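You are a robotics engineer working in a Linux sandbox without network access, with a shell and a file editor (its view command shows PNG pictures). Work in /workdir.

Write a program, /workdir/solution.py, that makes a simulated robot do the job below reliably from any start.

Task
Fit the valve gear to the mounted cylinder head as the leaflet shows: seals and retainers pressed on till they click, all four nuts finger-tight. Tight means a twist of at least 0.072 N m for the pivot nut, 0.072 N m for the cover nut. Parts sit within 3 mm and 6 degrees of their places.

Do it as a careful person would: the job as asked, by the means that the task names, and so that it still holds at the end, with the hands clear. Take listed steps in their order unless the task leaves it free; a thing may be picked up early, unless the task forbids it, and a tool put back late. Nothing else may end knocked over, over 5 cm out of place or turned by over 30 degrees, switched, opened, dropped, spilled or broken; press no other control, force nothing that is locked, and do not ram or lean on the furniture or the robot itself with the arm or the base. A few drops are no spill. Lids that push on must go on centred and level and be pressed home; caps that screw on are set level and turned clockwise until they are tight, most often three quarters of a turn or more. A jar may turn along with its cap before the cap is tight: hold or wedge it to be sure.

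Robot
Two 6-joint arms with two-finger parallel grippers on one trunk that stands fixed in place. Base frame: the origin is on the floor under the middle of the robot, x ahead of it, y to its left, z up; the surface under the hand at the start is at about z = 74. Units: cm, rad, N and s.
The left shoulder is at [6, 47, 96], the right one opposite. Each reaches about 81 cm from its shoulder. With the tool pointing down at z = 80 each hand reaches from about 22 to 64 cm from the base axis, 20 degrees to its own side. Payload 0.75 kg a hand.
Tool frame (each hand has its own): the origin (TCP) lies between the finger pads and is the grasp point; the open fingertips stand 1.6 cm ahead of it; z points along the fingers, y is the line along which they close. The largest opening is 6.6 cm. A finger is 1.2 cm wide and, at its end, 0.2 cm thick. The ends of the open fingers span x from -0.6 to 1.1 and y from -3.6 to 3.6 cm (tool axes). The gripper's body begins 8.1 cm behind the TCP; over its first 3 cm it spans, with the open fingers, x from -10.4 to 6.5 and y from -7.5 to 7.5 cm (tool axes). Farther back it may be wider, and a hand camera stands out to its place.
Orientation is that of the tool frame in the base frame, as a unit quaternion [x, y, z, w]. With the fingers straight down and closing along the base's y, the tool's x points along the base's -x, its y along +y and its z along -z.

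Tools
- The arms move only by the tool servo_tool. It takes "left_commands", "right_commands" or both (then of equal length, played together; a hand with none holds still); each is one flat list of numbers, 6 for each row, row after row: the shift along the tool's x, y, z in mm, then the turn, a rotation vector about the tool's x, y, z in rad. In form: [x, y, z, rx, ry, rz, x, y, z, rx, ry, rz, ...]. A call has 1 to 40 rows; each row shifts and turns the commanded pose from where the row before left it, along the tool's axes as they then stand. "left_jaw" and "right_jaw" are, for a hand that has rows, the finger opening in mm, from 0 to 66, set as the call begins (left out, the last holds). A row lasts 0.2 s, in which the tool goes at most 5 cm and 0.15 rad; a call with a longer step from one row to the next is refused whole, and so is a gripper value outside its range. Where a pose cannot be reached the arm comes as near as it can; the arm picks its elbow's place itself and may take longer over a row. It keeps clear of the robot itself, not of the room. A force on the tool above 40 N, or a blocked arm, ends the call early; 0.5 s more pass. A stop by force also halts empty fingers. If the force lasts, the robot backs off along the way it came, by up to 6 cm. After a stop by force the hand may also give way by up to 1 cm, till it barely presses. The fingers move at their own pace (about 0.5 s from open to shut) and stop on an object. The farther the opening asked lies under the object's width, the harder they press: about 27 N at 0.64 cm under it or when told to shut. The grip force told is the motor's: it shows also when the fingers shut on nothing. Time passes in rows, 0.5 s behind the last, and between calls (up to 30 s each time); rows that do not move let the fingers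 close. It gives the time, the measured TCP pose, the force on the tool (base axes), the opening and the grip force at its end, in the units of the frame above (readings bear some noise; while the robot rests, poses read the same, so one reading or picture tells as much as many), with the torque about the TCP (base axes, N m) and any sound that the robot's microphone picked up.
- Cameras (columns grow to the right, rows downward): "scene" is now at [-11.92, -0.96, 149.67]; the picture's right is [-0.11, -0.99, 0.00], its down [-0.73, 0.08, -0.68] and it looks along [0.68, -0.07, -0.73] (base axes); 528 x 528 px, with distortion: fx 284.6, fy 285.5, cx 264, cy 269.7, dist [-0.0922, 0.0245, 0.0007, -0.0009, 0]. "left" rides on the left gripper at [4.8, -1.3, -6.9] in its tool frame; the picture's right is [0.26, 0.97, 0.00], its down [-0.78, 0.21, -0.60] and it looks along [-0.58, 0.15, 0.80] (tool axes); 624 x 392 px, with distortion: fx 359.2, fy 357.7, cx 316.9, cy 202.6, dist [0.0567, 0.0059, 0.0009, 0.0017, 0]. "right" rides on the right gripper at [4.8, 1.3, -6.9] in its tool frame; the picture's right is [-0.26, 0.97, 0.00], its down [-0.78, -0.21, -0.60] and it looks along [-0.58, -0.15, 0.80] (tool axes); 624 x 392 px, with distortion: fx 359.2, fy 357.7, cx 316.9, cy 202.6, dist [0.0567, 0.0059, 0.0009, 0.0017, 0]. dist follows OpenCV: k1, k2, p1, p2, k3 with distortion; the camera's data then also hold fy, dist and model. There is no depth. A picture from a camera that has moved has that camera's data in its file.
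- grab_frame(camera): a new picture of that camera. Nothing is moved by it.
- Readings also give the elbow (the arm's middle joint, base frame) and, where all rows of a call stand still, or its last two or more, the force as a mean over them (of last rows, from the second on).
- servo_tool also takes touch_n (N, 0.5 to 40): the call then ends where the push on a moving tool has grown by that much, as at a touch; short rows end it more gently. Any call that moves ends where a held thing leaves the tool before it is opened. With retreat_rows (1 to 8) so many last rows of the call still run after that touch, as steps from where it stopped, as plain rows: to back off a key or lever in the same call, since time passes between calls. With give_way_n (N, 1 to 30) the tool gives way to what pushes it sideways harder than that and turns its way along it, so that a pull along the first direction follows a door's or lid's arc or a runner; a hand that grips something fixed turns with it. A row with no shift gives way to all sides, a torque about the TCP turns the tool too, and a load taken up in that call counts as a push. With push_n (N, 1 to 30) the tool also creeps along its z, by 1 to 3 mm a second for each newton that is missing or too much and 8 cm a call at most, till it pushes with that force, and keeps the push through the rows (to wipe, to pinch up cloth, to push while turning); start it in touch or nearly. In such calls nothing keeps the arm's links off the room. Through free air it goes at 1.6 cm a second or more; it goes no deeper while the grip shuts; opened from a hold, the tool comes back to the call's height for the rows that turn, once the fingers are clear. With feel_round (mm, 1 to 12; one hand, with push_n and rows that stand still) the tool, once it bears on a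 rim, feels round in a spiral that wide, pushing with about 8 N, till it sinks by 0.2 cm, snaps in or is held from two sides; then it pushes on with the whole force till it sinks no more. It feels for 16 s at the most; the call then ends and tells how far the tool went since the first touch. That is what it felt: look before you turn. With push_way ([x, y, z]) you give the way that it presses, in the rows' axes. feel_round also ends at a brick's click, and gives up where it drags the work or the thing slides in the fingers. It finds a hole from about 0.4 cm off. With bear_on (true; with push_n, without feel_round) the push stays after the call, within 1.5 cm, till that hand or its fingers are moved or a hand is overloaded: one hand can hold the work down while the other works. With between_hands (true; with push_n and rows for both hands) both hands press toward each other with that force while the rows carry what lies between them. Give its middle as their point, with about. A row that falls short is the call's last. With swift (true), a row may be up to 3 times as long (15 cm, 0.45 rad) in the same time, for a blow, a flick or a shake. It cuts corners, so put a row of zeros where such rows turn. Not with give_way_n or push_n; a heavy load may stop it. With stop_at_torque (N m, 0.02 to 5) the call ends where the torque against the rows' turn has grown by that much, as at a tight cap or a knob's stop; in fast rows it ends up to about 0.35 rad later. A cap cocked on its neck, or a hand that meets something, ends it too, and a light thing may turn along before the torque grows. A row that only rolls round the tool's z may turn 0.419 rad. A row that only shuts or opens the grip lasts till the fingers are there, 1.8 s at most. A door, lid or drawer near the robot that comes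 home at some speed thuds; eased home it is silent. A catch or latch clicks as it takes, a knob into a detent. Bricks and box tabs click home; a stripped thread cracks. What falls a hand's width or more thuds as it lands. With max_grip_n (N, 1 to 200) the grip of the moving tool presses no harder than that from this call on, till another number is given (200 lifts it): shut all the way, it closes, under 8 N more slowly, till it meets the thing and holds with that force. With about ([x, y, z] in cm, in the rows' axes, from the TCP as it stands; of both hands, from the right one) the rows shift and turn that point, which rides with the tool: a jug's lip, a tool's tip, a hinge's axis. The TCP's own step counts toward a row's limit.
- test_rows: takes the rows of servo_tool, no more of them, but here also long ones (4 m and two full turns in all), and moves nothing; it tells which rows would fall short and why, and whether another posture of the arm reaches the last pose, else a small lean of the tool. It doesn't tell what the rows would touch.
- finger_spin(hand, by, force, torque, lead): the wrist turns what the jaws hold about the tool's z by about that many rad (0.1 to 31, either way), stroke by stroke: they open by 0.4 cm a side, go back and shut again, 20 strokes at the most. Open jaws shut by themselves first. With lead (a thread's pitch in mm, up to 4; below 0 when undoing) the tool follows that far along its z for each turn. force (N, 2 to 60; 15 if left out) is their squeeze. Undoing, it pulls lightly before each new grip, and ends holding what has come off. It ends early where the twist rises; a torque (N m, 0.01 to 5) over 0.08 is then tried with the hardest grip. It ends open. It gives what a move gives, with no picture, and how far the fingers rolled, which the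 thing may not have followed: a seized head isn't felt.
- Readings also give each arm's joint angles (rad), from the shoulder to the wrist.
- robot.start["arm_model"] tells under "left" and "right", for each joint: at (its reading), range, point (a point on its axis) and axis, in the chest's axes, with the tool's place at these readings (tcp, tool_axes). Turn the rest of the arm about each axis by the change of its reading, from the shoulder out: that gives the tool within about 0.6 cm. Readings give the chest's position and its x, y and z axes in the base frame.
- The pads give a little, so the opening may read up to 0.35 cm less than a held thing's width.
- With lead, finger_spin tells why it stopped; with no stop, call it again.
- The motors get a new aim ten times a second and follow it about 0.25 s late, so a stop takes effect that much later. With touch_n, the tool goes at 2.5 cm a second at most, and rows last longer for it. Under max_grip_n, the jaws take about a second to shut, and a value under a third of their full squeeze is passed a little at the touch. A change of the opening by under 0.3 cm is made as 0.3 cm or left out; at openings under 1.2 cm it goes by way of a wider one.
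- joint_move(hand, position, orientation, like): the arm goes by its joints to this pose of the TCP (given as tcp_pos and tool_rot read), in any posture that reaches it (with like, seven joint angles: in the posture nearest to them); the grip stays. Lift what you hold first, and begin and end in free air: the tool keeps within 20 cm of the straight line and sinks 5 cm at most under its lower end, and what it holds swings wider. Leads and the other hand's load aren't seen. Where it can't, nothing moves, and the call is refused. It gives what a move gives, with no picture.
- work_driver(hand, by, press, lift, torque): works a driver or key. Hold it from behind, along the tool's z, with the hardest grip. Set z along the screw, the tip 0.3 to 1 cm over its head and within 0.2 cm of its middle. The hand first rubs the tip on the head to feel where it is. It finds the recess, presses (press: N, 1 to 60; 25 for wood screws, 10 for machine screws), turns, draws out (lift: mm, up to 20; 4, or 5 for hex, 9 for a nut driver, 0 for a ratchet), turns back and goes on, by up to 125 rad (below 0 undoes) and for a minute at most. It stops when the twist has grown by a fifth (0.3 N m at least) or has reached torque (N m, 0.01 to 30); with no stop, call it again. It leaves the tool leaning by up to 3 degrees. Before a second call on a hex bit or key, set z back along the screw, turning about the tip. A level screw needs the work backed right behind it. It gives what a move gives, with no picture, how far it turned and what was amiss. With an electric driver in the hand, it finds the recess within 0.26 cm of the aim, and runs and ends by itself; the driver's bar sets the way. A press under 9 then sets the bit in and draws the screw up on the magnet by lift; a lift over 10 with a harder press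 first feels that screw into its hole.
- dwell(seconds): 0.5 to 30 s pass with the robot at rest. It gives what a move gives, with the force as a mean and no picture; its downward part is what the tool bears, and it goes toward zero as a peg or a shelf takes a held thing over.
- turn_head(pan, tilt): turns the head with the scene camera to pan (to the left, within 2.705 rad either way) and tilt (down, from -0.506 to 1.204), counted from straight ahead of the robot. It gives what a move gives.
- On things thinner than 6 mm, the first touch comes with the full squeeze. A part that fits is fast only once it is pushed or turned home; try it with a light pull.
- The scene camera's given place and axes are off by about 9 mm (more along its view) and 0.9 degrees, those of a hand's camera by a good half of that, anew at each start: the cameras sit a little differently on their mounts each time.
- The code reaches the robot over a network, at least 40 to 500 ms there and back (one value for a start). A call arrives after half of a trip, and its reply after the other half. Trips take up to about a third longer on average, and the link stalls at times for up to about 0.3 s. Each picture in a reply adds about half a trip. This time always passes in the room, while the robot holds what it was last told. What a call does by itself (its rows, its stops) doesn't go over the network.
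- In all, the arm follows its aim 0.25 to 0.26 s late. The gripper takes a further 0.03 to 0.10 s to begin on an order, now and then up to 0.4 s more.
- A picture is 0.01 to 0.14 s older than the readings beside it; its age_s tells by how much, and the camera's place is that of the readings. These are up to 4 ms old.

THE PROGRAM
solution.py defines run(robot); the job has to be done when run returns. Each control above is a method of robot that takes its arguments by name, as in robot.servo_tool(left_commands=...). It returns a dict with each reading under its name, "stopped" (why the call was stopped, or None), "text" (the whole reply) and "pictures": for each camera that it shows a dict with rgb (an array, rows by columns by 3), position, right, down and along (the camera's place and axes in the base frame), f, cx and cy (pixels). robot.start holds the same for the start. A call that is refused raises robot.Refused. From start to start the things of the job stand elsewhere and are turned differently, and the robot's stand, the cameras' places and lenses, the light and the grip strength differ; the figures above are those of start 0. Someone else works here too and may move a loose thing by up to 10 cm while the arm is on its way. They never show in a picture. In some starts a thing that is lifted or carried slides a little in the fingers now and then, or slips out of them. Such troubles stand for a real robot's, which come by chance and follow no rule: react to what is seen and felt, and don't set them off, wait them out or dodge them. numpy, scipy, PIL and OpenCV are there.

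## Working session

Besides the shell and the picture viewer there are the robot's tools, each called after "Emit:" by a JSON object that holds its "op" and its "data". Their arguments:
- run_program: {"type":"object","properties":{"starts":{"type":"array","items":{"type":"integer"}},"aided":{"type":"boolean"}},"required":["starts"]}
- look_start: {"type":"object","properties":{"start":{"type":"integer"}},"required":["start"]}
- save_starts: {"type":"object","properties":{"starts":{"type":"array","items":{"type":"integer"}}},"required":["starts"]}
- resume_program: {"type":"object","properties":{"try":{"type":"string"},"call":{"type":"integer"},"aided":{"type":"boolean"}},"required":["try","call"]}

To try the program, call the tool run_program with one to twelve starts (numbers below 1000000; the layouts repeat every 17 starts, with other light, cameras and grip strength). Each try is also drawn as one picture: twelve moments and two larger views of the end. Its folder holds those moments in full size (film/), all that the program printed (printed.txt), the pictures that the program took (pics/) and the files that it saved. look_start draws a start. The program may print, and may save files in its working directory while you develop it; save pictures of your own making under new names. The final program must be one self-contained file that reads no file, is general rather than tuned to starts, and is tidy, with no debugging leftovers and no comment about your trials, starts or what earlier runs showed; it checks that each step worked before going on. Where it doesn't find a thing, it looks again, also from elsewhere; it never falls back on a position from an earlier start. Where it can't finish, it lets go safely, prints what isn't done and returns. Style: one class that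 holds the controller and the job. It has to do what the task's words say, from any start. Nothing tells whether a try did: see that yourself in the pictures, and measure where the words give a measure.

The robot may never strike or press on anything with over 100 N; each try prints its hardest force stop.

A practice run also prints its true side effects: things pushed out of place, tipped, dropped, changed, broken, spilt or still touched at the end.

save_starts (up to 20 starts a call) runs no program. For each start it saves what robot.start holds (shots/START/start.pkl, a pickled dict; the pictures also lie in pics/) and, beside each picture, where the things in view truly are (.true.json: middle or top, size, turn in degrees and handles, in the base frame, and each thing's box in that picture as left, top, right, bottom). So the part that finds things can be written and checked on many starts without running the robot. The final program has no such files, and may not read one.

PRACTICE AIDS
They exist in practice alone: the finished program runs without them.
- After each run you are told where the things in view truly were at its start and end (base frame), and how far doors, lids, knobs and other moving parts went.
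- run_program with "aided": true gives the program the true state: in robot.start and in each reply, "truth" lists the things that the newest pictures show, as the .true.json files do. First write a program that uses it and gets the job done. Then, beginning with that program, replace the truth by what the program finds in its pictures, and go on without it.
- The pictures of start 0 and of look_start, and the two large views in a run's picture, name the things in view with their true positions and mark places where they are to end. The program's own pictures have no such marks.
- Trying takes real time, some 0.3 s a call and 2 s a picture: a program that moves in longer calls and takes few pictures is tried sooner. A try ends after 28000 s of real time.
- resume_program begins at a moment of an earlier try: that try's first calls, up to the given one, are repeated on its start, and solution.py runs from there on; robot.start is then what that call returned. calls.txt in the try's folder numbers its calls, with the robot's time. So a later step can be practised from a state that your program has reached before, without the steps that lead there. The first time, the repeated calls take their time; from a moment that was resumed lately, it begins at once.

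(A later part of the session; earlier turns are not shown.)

```bash
cd /workdir; for s in 87 89 96; do echo == $s; grep -E "PLAN|WATCH|crossed|past|down|TROUBLE|INSPECT|DONE|!!|FAILED|over " runs/048_start$s/log.txt | cut -c1-190; done
```

```text
== 87
81 #24 explored right 821.13 {'seal': 1, 'spring': 2, 'retainer': 1, 'rod': 2, 'rocker': 1, 'pivot nut': 2, 'cover': 1, 'cover nut': 2}
92 #26    finds [('rack', 0.87, 0), ('rocker', 1.02, 0), ('spring', 1.09, 0), ('cover nut', 1.07, 0), ('pivot nut', 1.02, 0), ('pivot nut', 0.99, 0), ('retainer', 0.97, 0), ('seal', 0.94, 0)
92 #26 explored right 722.24 {'rod': 1, 'cover': 1, 'cover nut': 1}
98 #28    finds [('gasket', 0.91, 0), ('sticks', 0.75, 0), ('cover nut', 0.91, 0), ('cover nut', 0.66, 0)]
108 #30    finds [('spring', 1.06, 0), ('seal', 1.02, 0), ('pivot nut', 0.98, 0), ('seal', 0.96, 0), ('cover nut', 0.94, 0), ('spring', 0.91, 0), ('retainer', 0.91, 0), ('retainer', 0.85, 0)
142 #37    finds [('cover', 0.88, 0), ('pivot nut', 1.08, 0), ('spring', 1.07, 0), ('retainer', 1.04, 0), ('cover nut', 1.01, 0), ('pivot nut', 1.0, 0), ('seal', 0.99, 0), ('rocker', 0.89, 0
175 #46    finds [('cover', 0.62, 0), ('rocker', 1.1, 0), ('spring', 1.1, 0), ('seal', 1.01, 0), ('cover nut', 1.0, 0), ('cover nut', 0.99, 0), ('retainer', 0.86, 0), ('retainer', 0.56, 0)]
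188 #49    finds [('cover', 1.03, 0), ('pivot nut', 1.02, 0), ('seal', 1.0, 0), ('pivot nut', 0.9, 0), ('cover nut', 0.65, 0)]
207 #55    finds [('cover', 1.07, 0), ('rocker', 0.98, 0), ('cover nut', 1.07, 0), ('pivot nut', 1.06, 0), ('seal', 1.0, 0), ('spring', 0.97, 0), ('retainer', 0.95, 0)]
212 #57    finds [('cover', 0.81, 0), ('cover nut', 1.08, 0), ('pivot nut', 1.08, 0)]
232 #63    finds [('cover', 0.9, 0), ('pivot nut', 1.1, 0), ('seal', 1.02, 0), ('pivot nut', 0.98, 0), ('spring', 0.97, 0), ('cover nut', 0.96, 0), ('spring', 0.96, 0), ('retainer', 0.93, 0)
245 #67    finds [('cover', 1.12, 0), ('rocker', 1.09, 0), ('cover nut', 1.03, 0), ('pivot nut', 1.01, 0), ('seal', 0.95, 0), ('spring', 0.94, 0), ('retainer', 0.94, 0)]
249 #69 THINGS [('head', 1.0), ('leaflet', 1.0), ('plate', np.float64(1.04)), ('retainer', np.float64(1.06)), ('seal', np.float64(1.02)), ('stand', 1.0), ('rod', 1.0), ('spring', np.float64(
249 #69 PLAN plate [ 43.08 -31.31] right t0 A c11.5 at[1.6 0. ] h-78>45 STAGE [ 35.86 -13.98]
283 #85 PLAN plate [ 35.86 -13.98] left t40 A c8.9 at[2.8 0. ] h-45>0 
313 #103     over 14.00 mm [0.1 0.2] z 14.1 deg [ 0.2 -0.  -0.2] F [ 5. -5. -3.] w 1.3
316 #106     past mm [ 0.3 -0.4] z 13.97 deg [-0.2 -0.3 -0.1] F [-0.  1. -0.] w 1.3 TRUE [ 0.49  0.   14.  ] yaw 0 tilt 1
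323 #112     over 14.00 mm [-0.6 -0.8] z 14.49 deg [-0.1  0.1 -0.2] F [-2.  4. -4.] w 1.3
333 #115     past mm [-1.4  1. ] z 12.82 deg [-0.   0.1  0.1] F [ 1. -1. -3.] w 1.3 TRUE [ 0.29  0.1  12.9 ] yaw 0 tilt 0
335 #117     over 12.14 mm [-0.5  0.5] z 12.49 deg [-0.1 -0.   0.2] F [-3.  4.  1.] w 1.3
344 #120     past mm [ 0.5 -0.8] z 11.63 deg [-1.1 -1.9  0.1] F [ 10. -12.  -2.] w 1.3 TRUE [ 0.49  0.   11.6 ] yaw 0 tilt 2
351 #124 INSPECT v42 plate score 0.84 sure 0.89 len 115 seat 0.89 other 0.44 [ 0.34 -0.01  9.37] yaw -0 tilt 0 True TRUE [0.49 0.   9.4 ] yaw 0 tilt 0
351 #124 DONE plate TRUE [0.49 0.   9.4 ] yaw 0 tilt 0
351 #124 PLAN rod [45.12 26.04] left t40 A c2.3 at[0. 0.] h-180>0 
358 #126   v43 cover score 0.00 len 0 sur 0.0 mm [0. 0. 0.] deg [0. 0. 0.]
380 #136 WATCH 0.33 0.11
383 #139     crossed 0.86 0.74 85.35 [-2.82 -0.3   2.24 -0.23  2.22  0.18]
388 #141     over 9.50 mm [-0.4 -0.2] z 9.61 deg [ 0.3 -0.1 -0. ] F [ 10. -12.   0.] w 0.45
391 #145     crossed 0.87 0.74 73.82 [-0.49 -0.08  0.72 -0.03  0.18  0.02]
391 #145     past mm [-0.9  0.2] z 8.86 deg [ 0.   0.3 -0.3] F [ 6. -8.  1.] w 0.45 TRUE [2.8 2.2 9. ] yaw 180 tilt 0
396 #149     over 8.40 mm [ 0.3 -1.4] z 8.87 deg [-0.4 -0.  -0.2] F [ 10. -11.  -0.] w 0.45
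405 #153     crossed 0.86 0.77 67.04 [-0.51 -0.09 -0.2  -0.04  0.22  0.14]
405 #153     past mm [ 1.1 -0.9] z 8.13 deg [ 0.7  0.2 -0.1] F [ 1. -3.  1.] w 0.45 TRUE [3.  2.  8.2] yaw 177 tilt 1
408 #156     crossed 0.84 0.74 73.57 [-5.76 -0.8   0.74 -0.47  3.44  0.02]
413 #159     over 8.40 mm [ 0.8 -0.4] z 8.78 deg [-0.3 -0.2  0.2] F [ 2. -2.  2.] w 0.45
422 #163     crossed 0.87 0.77 64.08 [-1.63  0.08  2.17  0.09  1.27  0.08]
422 #163     past mm [ 1.2 -1.1] z 7.8 deg [-0.3 -1.4 -0.1] F [ 4. -5.  0.] w 0.47 TRUE [2.8 2.1 8. ] yaw 172 tilt 2
426 #164     down mm [ 0.7 -0.9] z 7.04 deg [-0.3 -0.1  0.1] F [-9. 11. -2.] w 0.47
428 #165     down mm [-0.9 -0.4] z 5.82 deg [ 0.1  0.2 -0. ] F [-4.  6. -0.] w 0.47
430 #166     down mm [ 0.5 -0.6] z 4.94 deg [-0.1 -0.  -0. ] F [ 2. -3.  3.] w 0.47
431 #167     down mm [-0.1 -0.5] z 3.97 deg [ 0.   0.1 -0. ] F [ 3. -2.  3.] w 0.47
433 #168     down mm [-0.5 -1.1] z 3.14 deg [-0.2  0.2 -0. ] F [ 2. -2.  2.] w 0.47
435 #169     down mm [-0.5 -0.8] z 2.69 deg [-0.2  0.1 -0. ] F [ 2. -3.  2.] w 0.47
445 #174 INSPECT v56 rod score 0.71 sure 0.76 len 22 seat 0.76 other 0.56 [2.81 2.19 1.43] yaw -30 tilt 0 True TRUE [2.9 2.1 1.6] yaw 172 tilt 0
445 #174 DONE rod TRUE [2.9 2.1 1.6] yaw 172 tilt 0
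445 #174 PLAN rod [45.06 21.86] left t40 A c3.2 at[0. 0.] h-170>-60 
457 #177   v57 cover score 0.00 len 0 sur 0.0 mm [0. 0. 0.] deg [0. 0. 0.]
475 #187 WATCH 0.33 0.1
478 #190     crossed 0.78 0.78 83.86 [ 1.24 -1.59 -1.27 -0.61 -0.46  0.62]
484 #194     over 9.50 mm [-0.4 -0.8] z 9.76 deg [-0.1  0.1  0. ] F [ 5. -4.  1.] w 0.47
487 #198     crossed 0.77 0.77 75.41 [ 1.16 -1.44 -0.16 -0.87 -0.7   0.41]
487 #198     past mm [-0.6  0.8] z 8.57 deg [-0.3  0.2  0.8] F [ 7. -6.  2.] w 0.47 TRUE [ 2.8 -2.1  8.8] yaw 109 tilt 0
490 #199     over 8.40 mm [-0.5  0.1] z 8.57 deg [0.1 0.2 0.1] F [-12.   8.  -1.] w 0.47
499 #203     crossed 0.75 0.77 69.97 [ 0.64 -0.78 -0.36 -0.34 -0.3   0.43]
499 #203     past mm [ 0.8 -1. ] z 7.94 deg [-0.5 -0.3  0.6] F [-2.  2.  2.] w 0.47 TRUE [ 2.9 -2.3  8.2] yaw 109 tilt 1
503 #204     down mm [ 0.3 -0.5] z 6.9 deg [-0.1 -0.1  0.2] F [-1.  1.  2.] w 0.47
505 #205     down mm [-0.5  0.8] z 5.59 deg [ 0.  -0.1  0.1] F [ 3. -2.  2.] w 0.47
507 #206     down mm [-3.1  3. ] z 3.97 deg [0.3 0.6 0. ] F [-9.  6.  0.] w 0.47
515 #211 INSPECT v66 rod score 0.81 sure 0.86 len 23 seat 0.86 other 0.63 [ 2.79 -2.21  1.49] yaw -90 tilt 0 True TRUE [ 2.9 -2.2  1.6] yaw 108 tilt 0
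515 #211 DONE rod TRUE [ 2.9 -2.2  1.6] yaw 108 tilt 0
515 #211 PLAN gasket [ 57.22 -20.31] right t30 A c2.1 at[-4.7 -2.3] h90>90 
525 #214 TROUBLE the gasket lies otherwise than it seemed from afar
528 #215 PLAN gasket [ 57.18 -20.28] right t35 A c6.0 at[ 4.5 -3.5] h78>75 
549 #227 WATCH 0.45 0.15
553 #230     crossed 0.83 0.79 234.02 [-0.21 -0.69  0.27  0.26  0.06  0.25]
557 #232     over 16.00 mm [0.4 0.2] z 16.59 deg [ 0.1 -0.1  0.1] F [-1.  1. -3.] w 0.6 TRUE [ 0.2  0.  16.6] yaw 0 tilt 1
560 #236     crossed 0.84 0.81 226.95 [-0.28 -0.45  0.24  0.21 -0.    0.13]
560 #236     past mm [-0.6 -0.2] z 15.56 deg [-0.8  0.1  0.1] F [10.  9. -1.] w 0.6 TRUE [ 0.1 -0.1 15.6] yaw 0 tilt 1
565 #239     crossed 0.85 0.81 215.2 [-0.17 -0.51  0.27  0.08  0.02  0.22]
565 #239     down mm [-0.3 -0.7] z 14.85 deg [-0.3 -0.3  0.1] F [11. 10.  0.] w 0.6 TRUE [ 0.1 -0.1 14.9] yaw 0 tilt 0
569 #242     crossed 0.85 0.82 214.25 [-0.77 -1.24  1.11 -0.9   0.39 -0.36]
569 #242     down mm [-0.4 -0.6] z 13.91 deg [ 0.5 -4.4  0.4] F [-7. -6.  1.] w 0.6 TRUE [ 0.1 -0.1 13.9] yaw 0 tilt 4
576 #245     crossed 0.86 0.82 213.87 [-0.8  -1.    1.18 -1.02  0.34 -0.38]
576 #245     down mm [-0.5 -0.5] z 12.99 deg [ 0.2  0.  -0.2] F [-10.  -8.  -0.] w 0.6 TRUE [ 0.1 -0.1 13.1] yaw 0 tilt 0
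580 #248     crossed 0.85 0.82 208.63 [-0.91 -1.7   1.5  -1.14  0.54 -0.54]
580 #248     down mm [-0.8 -1.1] z 11.73 deg [-0.3  0.1 -0.1] F [2. 2. 2.] w 0.6 TRUE [ 0.1 -0.1 11.8] yaw 0 tilt 1
585 #251     crossed 0.8 0.77 194.83 [-0.79 -0.94  1.26 -1.3   0.46 -0.53]
585 #251     down mm [-0.6 -0.4] z 10.54 deg [ 0.  -1.1 -0.1] F [2. 2. 2.] w 0.6 TRUE [ 0.1 -0.1 10.6] yaw 0 tilt 1
589 #254     crossed 0.83 0.81 182.2 [-0.44 -0.97  3.12 -1.05 -2.38 -0.47]
589 #254     down mm [ 0.4 -0. ] z 10.03 deg [-0.1 -0.2 -0.2] F [-10.  -8.   0.] w 0.6 TRUE [ 0.2 -0.1 10.1] yaw 0 tilt 1
602 #259 INSPECT v87 gasket score 0.81 sure 0.86 len 301 seat 0.86 other 0.51 [0.03 0.04 9.39] yaw 180 tilt 0 True TRUE [0.1 0.  9.4] yaw 0 tilt 0
602 #259 DONE gasket TRUE [0.1 0.  9.4] yaw 0 tilt 0
== 89
85 #24    finds [('sticks', 0.85, 0), ('rocker', 1.06, 0), ('rocker', 1.04, 0), ('cover nut', 1.07, 0), ('cover nut', 1.07, 0), ('seal', 1.02, 0), ('plate', 0.88, 0)]
146 #36    finds [('rocker', 1.12, 0), ('plate', 1.04, 0), ('cover nut', 1.04, 0)]
170 #41    finds [('sticks', 0.64, 0), ('gasket', 0.61, 0), ('retainer', 1.1, 0), ('pivot nut', 1.03, 0), ('cover nut', 0.94, 0), ('rocker', 0.66, 0)]
178 #43    finds [('seal', 0.95, 0), ('cover nut', 0.92, 0)]
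231 #56    finds [('cover nut', 1.0, 0), ('seal', 0.96, 0)]
236 #58    finds [('gasket', 1.03, 0), ('sticks', 0.6, 0), ('rocker', 1.11, 0), ('plate', 1.04, 0), ('pivot nut', 1.04, 0), ('retainer', 0.97, 0), ('cover nut', 0.61, 0)]
236 #58 THINGS [('head', 1.0), ('leaflet', 1.0), ('sticks', np.float64(0.85)), ('cover nut', np.float64(1.07)), ('cover nut', np.float64(1.07)), ('seal', np.float64(1.02)), ('spring', np.flo
236 #58 PLAN plate [39.66  0.03] left t15 B c2.7 at[1.6 0. ] h-9>-89 
282 #77     over 14.00 mm [0.1 0.3] z 14.08 deg [ 0.1  0.  -0.2] F [10. -8. -1.] w 2.3
286 #80     past mm [0.9 0.1] z 13.34 deg [ 0.1 -0.1  0. ] F [ 2. -2.  2.] w 2.3 TRUE [ 0.59  0.   13.4 ] yaw 0 tilt 1
288 #82     over 12.14 mm [ 0.6 -0.2] z 12.35 deg [-0.1 -0.1 -0.2] F [12. -8. -0.] w 2.3
297 #85     past mm [-0. -0.] z 11.53 deg [ 0.2 -0.1 -0. ] F [-1.  0. -3.] w 2.3 TRUE [ 0.49  0.   11.6 ] yaw 0 tilt 1
306 #89 INSPECT v31 plate score 0.87 sure 0.92 len 107 seat 0.92 other 0.48 [ 0.39 -0.04  9.38] yaw 1 tilt 0 True TRUE [ 0.49 -0.02  9.4 ] yaw 1 tilt 0
306 #89 DONE plate TRUE [ 0.49 -0.02  9.4 ] yaw 1 tilt 0
306 #89 PLAN rod [40.11 31.57] left t15 B c1.1 at[0. 0.] h151>1 
335 #101 WATCH 0.29 0.13
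338 #104     crossed 0.81 0.94 68.73 [-0.02 -0.01 -0.36  0.02 -0.05  0.15]
344 #107     over 9.50 mm [-0.1  0.4] z 9.73 deg [ 0.1  0.1 -0. ] F [ 10. -10.   2.] w 0.47
347 #111     crossed 0.8 0.95 57.64 [ 0.27 -0.01  0.65 -0.02 -0.05  0.21]
347 #111     past mm [ 0.1 -0.1] z 8.98 deg [-0.1  0.2 -0. ] F [ 10. -10.   1.] w 0.47 TRUE [2.9 2.2 9. ] yaw -151 tilt 0
352 #113     over 8.40 mm [ 0.1 -0.3] z 8.48 deg [ 0.  -0.  -0.1] F [ 11. -10.   0.] w 0.47
361 #117     crossed 0.73 0.93 46.15 [ 1.11  0.28 -0.31  0.16 -0.7   0.03]
361 #117     past mm [1.4 0.7] z 7.52 deg [-0.  -1.1  0.1] F [-9.  9. -2.] w 0.47 TRUE [2.9 2.3 7.6] yaw -150 tilt 1
365 #118     down mm [-0.9  0.5] z 6.17 deg [-0.1  0.2  0.1] F [-9.  9. -0.] w 0.47
368 #119     down mm [-1.8  1.7] z 4.53 deg [0.3 0.4 0. ] F [-7.  8. -2.] w 0.47
370 #120     down mm [-1.7  1.2] z 3.22 deg [0.3 0.3 0.1] F [ 1. -0.  3.] w 0.47
372 #121     down mm [-0.6  1.7] z 2.01 deg [0.1 0.1 0.1] F [ 1. -2.  3.] w 0.47
384 #126 INSPECT v41 rod score 0.81 sure 0.86 len 25 seat 0.86 other 0.63 [2.83 2.2  1.47] yaw -30 tilt 1 True TRUE [2.9 2.4 1.6] yaw -150 tilt 0
384 #126 DONE rod TRUE [2.9 2.4 1.6] yaw -150 tilt 0
384 #126 PLAN rod [40.44 27.6 ] left t25 B c1.3 at[0. 0.] h151>-79 
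412 #138 WATCH 0.38 0.14
416 #141     crossed 0.37 0.77 111.64 [-2.11 -7.18 -0.25 -2.73  0.75  0.9 ]
422 #143     over 9.50 mm [-0.3 -0.1] z 9.81 deg [0.1 0.1 0.1] F [ 6. -4. -0.] w 0.47
426 #147     crossed 0.91 0.76 94.96 [ 5.51 -2.93 -0.67 -1.55 -2.97  1.07]
426 #147     past mm [2.6 6.4] z 9.42 deg [ 2.3 -1.   2.4] F [12. -9.  4.] w 0.47 TRUE [ 3.1 -1.8  9.6] yaw 130 tilt 3
429 #150     crossed 0.91 0.76 96.42 [-0.22  0.42  0.66  0.28  0.11  0.17]
435 #152     over 9.50 mm [-0.   0.7] z 9.71 deg [0.1 0.  0.1] F [-1.  1.  2.] w 0.47
444 #156     crossed 0.9 0.79 101.56 [ 0.46 -0.99 -1.79 -0.51 -0.29  1.83]
444 #156     past mm [ 0.1 -1.9] z 8.72 deg [-1.2 -0.1  1.7] F [ 0.  1. -4.] w 0.47 TRUE [ 2.9 -2.2  9.1] yaw 130 tilt 1
452 #160     over 8.40 mm [ 0.6 -0.5] z 8.8 deg [-0.  -0.1  0.1] F [ 8. -5. -0.] w 0.47
462 #164     crossed 0.87 0.74 85.03 [-0.04  0.08  1.64  0.16  0.12  0.8 ]
462 #164     past mm [-0.   0.6] z 7.86 deg [-0.3 -0.1  0.6] F [ 2. -2.  2.] w 0.47 TRUE [ 2.9 -2.1  8. ] yaw 128 tilt 0
466 #165     down mm [ 1.7 -0.7] z 7.14 deg [-0.2 -0.4 -0. ] F [-4.  4.  2.] w 0.47
468 #166     down mm [-0.4  1.5] z 5.81 deg [0.2 0.  0.2] F [ 1. -0.  2.] w 0.47
470 #167     down mm [-0.2  1.7] z 4.62 deg [0.5 0.3 0.4] F [-2.  2.  2.] w 0.47
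472 #168     down mm [-0.4 -0.2] z 3.58 deg [ 0.1  0.2 -0.2] F [ 2. -1.  2.] w 0.47
474 #169     down mm [-0.1 -0.4] z 2.6 deg [ 0.1  0.1 -0.1] F [ 2. -1.  4.] w 0.47
476 #170     down mm [-0.9 -0.4] z 2.22 deg [-0.1  0.2 -0.1] F [ 5. -3. -2.] w 0.47
487 #175 INSPECT v55 rod score 0.74 sure 0.79 len 29 seat 0.79 other 0.69 [ 2.81 -2.21  1.51] yaw -110 tilt 1 True TRUE [ 2.9 -2.3  1.6] yaw 128 tilt 0
487 #175 DONE rod TRUE [ 2.9 -2.3  1.6] yaw 128 tilt 0
487 #175 PLAN gasket [56.16 -8.59] right t40 A c4.5 at[ 3.4 -4.6] h18>16 
514 #188 WATCH 0.39 0.13
518 #191     crossed 0.65 0.83 264.41 [-1.92 -4.86  1.18  2.    0.58  6.47]
526 #194     over 16.00 mm [0.2 0.8] z 16.45 deg [ 0.1 -0.2 -0. ] F [ 9. 11. -0.] w 0.68 TRUE [ 0.1  0.1 16.5] yaw 1 tilt 0
530 #198     crossed 0.76 0.83 264.89 [-0.29 -0.85  0.64 -0.15  0.61  0.02]
530 #198     past mm [ 0.3 -1.4] z 15.54 deg [1.1 0.3 0.2] F [2. 3. 2.] w 0.68 TRUE [ 0.   0.  15.5] yaw 0 tilt 1
535 #201     crossed 0.85 0.86 252.16 [-0.98 -0.46  0.38 -0.06  0.15 -0.09]
535 #201     down mm [-0.2 -0.5] z 14.9 deg [ 0.4 -0.6  0. ] F [-10. -13.  -1.] w 0.68 TRUE [ 0.  0. 15.] yaw 0 tilt 0
547 #206 INSPECT v65 gasket score 0.82 sure 0.87 len 277 seat 0.87 other 0.53 [-0.03 -0.08  9.33] yaw -0 tilt 0 True TRUE [ 0.1 -0.1  9.4] yaw 0 tilt 0
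547 #206 DONE gasket TRUE [ 0.1 -0.1  9.4] yaw 0 tilt 0
== 96
85 #24    finds [('gasket', 0.94, 0), ('sticks', 0.86, 0), ('plate', 0.97, 0), ('cover nut', 0.99, 0), ('rocker', 0.89, 0), ('seal', 0.97, 0), ('cover nut', 0.96, 0), ('spring', 0.96, 0), ('
137 #34    finds [('seal', 0.95, 0), ('cover nut', 0.94, 0), ('plate', 0.66, 0), ('cover nut', 0.62, 0)]
227 #55 THINGS [('head', 1.0), ('leaflet', 1.0), ('plate', np.float64(0.97)), ('cover nut', np.float64(0.99)), ('rocker', np.float64(0.89)), ('cover nut', np.float64(0.96)), ('retainer', np.
227 #55 PLAN plate [ 35.64 -23.58] right t35 B c4.1 at[2.8 0. ] h-78>0 
242 #58   v24 cover nut score 0.78 len 22 sur 0.6 mm [-1.6 -1.2 -1.5] deg [-1.3  0.1 -4.1]
263 #72     over 14.00 mm [0.1 0.4] z 14.48 deg [ 0.4  0.1 -0.3] F [-4. -4.  0.] w 1.29
267 #75     past mm [-0.1  0.8] z 13.43 deg [-0.3 -0.2  0.1] F [ -8. -12.  -1.] w 1.29 TRUE [ 0.49  0.1  13.5 ] yaw 0 tilt 0
272 #79     over 12.14 mm [0.4 0.8] z 12.39 deg [ 0.2 -0.  -0. ] F [ 5. 10. -2.] w 1.29
281 #82     past mm [ 0.1 -0.2] z 11.42 deg [ 0.6 -2.  -0.6] F [ -6. -10.   1.] w 1.29 TRUE [ 0.49 -0.08 11.4 ] yaw -1 tilt 2
290 #86 INSPECT v30 plate score 0.82 sure 0.87 len 113 seat 0.87 other 0.49 [0.36 0.   9.36] yaw -1 tilt 0 True TRUE [0.49 0.   9.4 ] yaw 0 tilt 0
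290 #86 DONE plate TRUE [0.49 0.   9.4 ] yaw 0 tilt 0
290 #86 PLAN rod [35.4  26.17] left t30 A c1.0 at[0. 0.] h-180>-110 
321 #99 WATCH 0.32 0.11
326 #102     crossed 0.86 0.83 63.32 [ 0.39  1.81  0.37  1.07 -0.23  0.51]
329 #103     over 9.50 mm [-0.2 -0.4] z 9.86 deg [ 0.   0.  -0.2] F [ 9. -7.  0.] w 0.42
333 #107     crossed 0.86 0.82 53.88 [ 0.4   1.84  0.    1.2  -0.29  0.48]
333 #107     past mm [ 0.  -0.1] z 8.93 deg [0.  0.1 0.9] F [11. -7.  0.] w 0.42 TRUE [2.9 2.2 9. ] yaw 70 tilt 0
339 #111     over 8.40 mm [ 0.7 -0.2] z 8.72 deg [-0.1 -0.1  0.1] F [ 8. -6.  1.] w 0.42
348 #115     crossed 0.84 0.79 44.81 [ 0.08  0.28  0.19  0.41 -0.1   0.35]
348 #115     past mm [ 0.  -0.1] z 7.7 deg [-0.5 -0.1  0.5] F [ 8. -6. -1.] w 0.44 TRUE [2.9 2.3 7.8] yaw 75 tilt 0
353 #116     down mm [ 2.2 -1.4] z 6.95 deg [-0.3 -0.6  0. ] F [-2.  2.  3.] w 0.44
355 #117     down mm [0.3 0.9] z 5.78 deg [0.1 0.  0.2] F [-2.  1.  1.] w 0.44
357 #118     down mm [-0.5  0.9] z 4.62 deg [ 0.3 -0.   0.1] F [ 2. -1.  2.] w 0.44
359 #119     down mm [0.7 0.8] z 3.49 deg [ 0.1 -0.1 -0.1] F [ 2. -2.  2.] w 0.44
361 #120     down mm [-0.5  1.2] z 2.22 deg [ 0.3 -0.   0.1] F [-4.  3.  0.] w 0.44
371 #125 INSPECT v40 rod score 0.81 sure 0.86 len 24 seat 0.86 other 0.64 [2.8  2.21 1.45] yaw -140 tilt 1 True TRUE [2.8 2.3 1.6] yaw 75 tilt 0
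371 #125 DONE rod TRUE [2.8 2.3 1.6] yaw 75 tilt 0
371 #125 PLAN rod [35.35 22.26] left t30 A c1.5 at[0. 0.] h170>-100 
398 #137 WATCH 0.32 0.11
401 #140     crossed 0.84 0.73 76.64 [ 0.12 -0.83 -0.12 -0.05  0.    0.73]
408 #144     over 9.50 mm [ 0.8 -0.5] z 10.01 deg [-0.3 -0.2  0.1] F [-4.  3.  0.] w 0.48
412 #148     crossed 0.85 0.71 66.4 [ 0.07  0.35  0.19  0.38 -0.03  0.33]
412 #148     past mm [-1.1  0.3] z 8.75 deg [-0.   0.2  0.1] F [-1.  1. -3.] w 0.48 TRUE [ 2.8 -2.2  8.9] yaw 89 tilt 0
417 #151     over 8.40 mm [-0.6  0.6] z 8.57 deg [0.1 0.2 0. ] F [ 9. -7. -1.] w 0.48
427 #155     crossed 0.88 0.73 59.86 [-0.06 -1.54 -0.25 -0.95  0.06  0.1 ]
427 #155     past mm [-1.   0.1] z 7.69 deg [-0.5  0.5 -0.1] F [ 1. -2.  2.] w 0.48 TRUE [ 2.8 -2.2  7.8] yaw 90 tilt 0
431 #156     down mm [-0.6  1. ] z 6.64 deg [ 0.2  0.3 -0. ] F [ 2. -1.  2.] w 0.48
433 #157     down mm [0.4 0.2] z 6.3 deg [-0.   0.1  0.1] F [ 5. -3. -0.] w 0.48
433 #159     crossed 0.87 0.76 49.43 [-0.02 -1.06 -0.42 -0.76  0.04  0.29]
445 #164 INSPECT v52 rod score 0.80 sure 0.85 len 22 seat 0.85 other 0.66 [ 2.79 -2.2   1.48] yaw -130 tilt 0 True TRUE [ 2.9 -2.2  1.6] yaw 90 tilt 0
445 #164 DONE rod TRUE [ 2.9 -2.2  1.6] yaw 90 tilt 0
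445 #164 PLAN gasket [ 48.45 -18.15] right t10 A c1.6 at[-4.7 -2.3] h-90>90 
482 #177 WATCH 0.38 0.13
487 #180     crossed 0.75 0.79 249.68 [ 0.25  0.21 -0.1   0.14 -0.06 -0.09]
492 #181     over 16.00 mm [0.2 0.4] z 16.41 deg [-0.   0.1  0.1] F [ 9. 10.  1.] w 0.59 TRUE [ 0.2  0.1 16.5] yaw 180 tilt 0
496 #185     crossed 0.72 0.81 257.72 [ 0.52  0.07 -0.75 -1.03 -0.55 -0.39]
496 #185     past mm [ 0.2 -0.6] z 15.62 deg [-0.4 -4.2 -0.1] F [3. 4. 2.] w 0.59 TRUE [ 0.1  0.  15.7] yaw 180 tilt 4
502 #188     crossed 0.76 0.81 232.71 [ 0.19  0.31 -0.23  0.07 -0.11 -0.05]
502 #188     down mm [ 0.7 -0.1] z 14.66 deg [0.  0.1 0. ] F [ -9. -10.  -1.] w 0.59 TRUE [ 0.2  0.  14.8] yaw 180 tilt 0
506 #191     crossed 0.76 0.82 240.44 [ 0.26  0.22 -0.09  0.06 -0.1  -0.07]
506 #191     down mm [-0.  -0.3] z 13.63 deg [-3.8  2.   0.4] F [2. 2. 3.] w 0.59 TRUE [ 0.1  0.  13.3] yaw -179 tilt 4
514 #194     crossed 0.73 0.83 249.46 [ 0.34 -0.64  1.   -0.34 -0.86 -0.47]
514 #194     down mm [0.7 0.4] z 13.19 deg [-1.2 -3.5  0. ] F [ 8. 11.  0.] w 0.59 TRUE [ 0.2  0.1 13.2] yaw 180 tilt 4
520 #197     crossed 0.74 0.82 229.36 [ 0.16  0.3  -0.18  0.14 -0.1  -0.09]
520 #197     down mm [ 0.1 -0.8] z 12.13 deg [-0.1  0.2  0.3] F [-8. -8.  0.] w 0.59 TRUE [ 0.1 -0.1 12.2] yaw 180 tilt 0
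525 #200     crossed 0.49 0.84 228.97 [ 0.12  0.88  0.23 -0.28  0.03 -0.19]
525 #200     down mm [-1.4  0.7] z 11.2 deg [-0.6  0.1  0.2] F [ 0. -0.  2.] w 0.59 TRUE [ 0.   0.  11.2] yaw 180 tilt 0
530 #203     crossed 0.73 0.83 212.41 [ 0.37  0.25 -0.06  0.1  -0.15 -0.22]
530 #203     down mm [ 0.6 -0.5] z 10.29 deg [0.4 0.1 0.3] F [2. 3. 3.] w 0.59 TRUE [ 0.2  0.  10.3] yaw 180 tilt 1
534 #206     crossed 0.69 0.85 213.92 [ 0.25 -0.18  2.19  1.82 -0.73 -0.37]
534 #206     down mm [0.4 0. ] z 9.74 deg [-0.2 -0.   0.2] F [-1. -3.  2.] w 0.59 TRUE [0.2 0.  9.8] yaw 180 tilt 0
547 #211 INSPECT v74 gasket score 0.82 sure 0.87 len 308 seat 0.87 other 0.53 [0.02 0.05 9.39] yaw -0 tilt 0 True TRUE [0.1 0.  9.4] yaw 180 tilt 0
547 #211 DONE gasket TRUE [0.1 0.  9.4] yaw 180 tilt 0
```

```bash
cd /workdir; tail -30 runs/048_start88/log.txt | cut -c1-220; grep -E "PLAN|TROUBLE|SHOVE|!!" runs/047_start88/log.txt | cut -c1-200; sed -n 250,275p src/g_plan.py
```

```text
199 #51 explored right 203.55 {}
203 #53   v22 head score 0.76 len 421 sur 0.5 mm [-0.3 -0.4  0.1] deg [-0.1  0.  -0. ]
203 #53    finds [('gasket', 1.05, 0), ('sticks', 0.84, 0), ('rocker', 1.01, 0), ('retainer', 1.04, 0), ('seal', 0.82, 0), ('plate', 0.56, 0)]
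203 #53 explored right 181.4 {}
203 #53 THINGS [('head', 1.0), ('leaflet', 1.0), ('sticks', np.float64(1.05)), ('rocker', np.float64(1.06)), ('stand', 1.0), ('pivot nut', np.float64(1.11)), ('cover nut', np.float64(1.01)), ('rod', 1.0), ('rod', 1.0), (
203 #53 CHECKPOINT S call 53
203 #53 CHECKPOINT 06 call 53
203 #53 TROUBLE no hand can take the plate
203 #53 CHECKPOINT t01 call 53
216 #54 TROUBLE no hand can take the plate
216 #54 CHECKPOINT t02 call 54
224 #55 TROUBLE no hand can take the plate
224 #55 CHECKPOINT t03 call 55
234 #56 TROUBLE no hand can take the plate
234 #56 CHECKPOINT t04 call 56
244 #57 TROUBLE no hand can take the plate
244 #57 CHECKPOINT t05 call 57
254 #58 TROUBLE no hand can take the plate
254 #58 CHECKPOINT t06 call 58
254 #58 FAILED Traceback (most recent call last):
  File "<string>", line 117, in main
  File "solution.py", line 7, in TASK
    for k in (6,7,8,13): J.install(J.seats[k])
                         ~~~~~~~~~^^^^^^^^^^^^
  File "<string>", line 68, in install
  File "job", line 1928, in install
  File "<string>", line 93, in recover
SystemError: too many troubles

254 #58 cpu 100.72
208 #52 PLAN seal [63.1  20.26] left t15 B c0.5 at[0. 0.] h-50>-61 
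268 #85   !! servo_tool ['heard: snap']
275 #88 PLAN seal [37.06 -0.56] left t20 B c0.5 at[0. 0.] h-70>-61 
319 #118   !! servo_tool ['heard: snap']
325 #121 PLAN spring [50.65 23.47] left t15 B c1.2 at[0. 0.] h90>-11 
372 #147 PLAN spring [42.33 20.79] left t20 B c0.6 at[0. 0.] h100>-21 
412 #173 PLAN retainer [34.99  4.46] left t15 B c0.6 at[0. 0.] h130>-21 
452 #202   !! servo_tool ['heard: snap']
458 #205 PLAN retainer [44.89 -4.03] left t20 B c0.8 at[0. 0.] h-30>-61 
504 #235   !! servo_tool ['heard: snap']
509 #238 PLAN plate [ 43.72 -18.25] right t0 A c6.5 at[1.6 0. ] h-8>-90 STAGE [36.17 -3.38]
540 #254 PLAN plate [36.17 -3.38] left t35 B c4.0 at[2.8 0. ] h-90>-1 
667 #303 PLAN plate [55.7   6.28] left t35 B skew c8.7 at[ 1.6 -0.6] h-89>-91 
686 #315 TROUBLE the fingers missed the plate
695 #319 PLAN rod [45.95 30.36] left t30 A c1.8 at[0. 0.] h-171>-1 
854 #396 TROUBLE the rod does not go on
1048 #477 TROUBLE the rod does not go on
1233 #557 PLAN rod [45.94 30.33] left t25 A c2.5 at[0. 0.] h-171>-31 
1256 #566 TROUBLE the fingers missed the rod
1279 #574 PLAN rod [35.77 26.98] left t65 A c7.6 at[0. 0.] h-140>-101 
1364 #606 PLAN rod [45.89 26.34] left t35 A c2.9 at[0. 0.] h179>-61 
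1450 #647 PLAN rocker [42.91 -9.23] left t45 B c2.5 at[0. 0.] h-12>-1 
1455 #649 TROUBLE the rocker lies otherwise than it seemed from afar
1457 #650 PLAN rocker [42.91 -9.26] right t0 A c3.3 at[0. 0.] h-11>-75 STAGE [41.26 -8.3 ]
1488 #667 PLAN rocker [41.26 -8.3 ] left t25 B c0.8 at[0. 0.] h-75>-1 
1537 #693 PLAN rocker [ 34.54 -14.51] right t0 A c3.6 at[0. 0.] h-111>-75 STAGE [ 38.25 -12.28]
1567 #711 PLAN rocker [ 38.25 -12.28] left t35 B c1.0 at[0. 0.] h-75>-1 
1617 #736 PLAN pivot nut [53.42 15.33] left t30 A c3.7 at[0. 0.] h-76>-31 
1629 #746   !! servo_tool ['stopped in row 2 (left hand): the force on the tool passed its limit at 43 N (the readings are from after the stop); the commanded pose is now the measured one']
1630 #746 TROUBLE the arm was stopped on its way
1634 #748 PLAN pivot nut [53.71 15.3 ] left t30 A c5.4 at[0. 0.] h-76>-31 
1638 #752   !! servo_tool ['stopped in row 4 (left hand): the force on the tool passed its limit at 43 N (the readings are from after the stop); the commanded pose is now the measured one']
1640 #752 TROUBLE the arm was stopped on its way
1644 #754 PLAN pivot nut [53.71 15.31] left t25 B c5.5 at[0. 0.] h-76>-75 STAGE [32.84 -8.63]
1679 #772 PLAN pivot nut [32.84 -8.63] left t20 A c1.6 at[0. 0.] h-75>-1 
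2144 #1043 PLAN pivot nut [ 35.11 -22.16] right t0 B c4.4 at[0. 0.] h131>105 STAGE [37.34 -8.69]
2173 #1061 PLAN pivot nut [37.34 -8.69] left t30 A c1.5 at[0. 0.] h-75>-11 
2587 #1283 PLAN gasket [57.64 -9.63] right t40 A c5.0 at[-4.7 -2.3] h91>89 
2654 #1316 TROUBLE the gasket is caught where no hand can take it
2676 #1321 TROUBLE the gasket is caught where no hand can take it
2701 #1327 TROUBLE the gasket is caught where no hand can take it
2787 #1348 TROUBLE the gasket is caught where no hand can take it
2806 #1353 TROUBLE the gasket is caught where no hand can take it
2892 #1375 TROUBLE the gasket is caught where no hand can take it
2910 #1380 TROUBLE the gasket is caught where no hand can take it
2982 #1402 TROUBLE the gasket is caught where no hand can take it
            if room > 0.8 and max(-x, abs(y) - 5) > 9 + 0.7 * radius:
                rows.append((min(room, 4.0) - 0.08 * abs(place[1]) - 0.1 * abs(place[0] - 37), place))
        for _, place in sorted(rows, key=lambda row: -row[0]):
            if len(chosen) < count and all(norm(place - other) > 4 for other in chosen):
                chosen.append(place)
        return chosen

    def free_holes(self):
        """The stand's empty holes, as seats."""
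        return [seat("rod", stand, 0, y, 0.4, [3.4], 0.6, 0.12) for stand in self.things if stand.name == "stand"
                for y in (2, -2) if not any(rod.base is stand and rod.offset[1, 3] * y > 0 for rod in self.things)]

    def free_poses(self, thing):
        """Ways to leave a thing for a while, each as the poses in which it looks the same."""
        yaws = np.arange(0, PERIOD[thing.name] or 1e-3, 15 * DEG)
        if thing.name == "rod":
            poses = [hole.base.pose @ hole.place for hole in self.free_holes()]
        elif thing.name == "gasket":
            poses = [sticks.pose @ pose(0.8 * UP, yaw) for sticks in self.things if sticks.name == "sticks" for yaw in yaws]
        else:
            taken = self.footprints(thing)
            poses = [pose(place, yaw) for place in self.free_places(thing, 11) for yaw in yaws]
            poses = [place for place in poses if gap_to(thing.form, apply(inv(place), taken), 1.0) > 0.8]
        return [self.turns_of(place, PERIOD[thing.name] or 20 * DEG) for place in poses]

    def plan_righting(self, thing):
```

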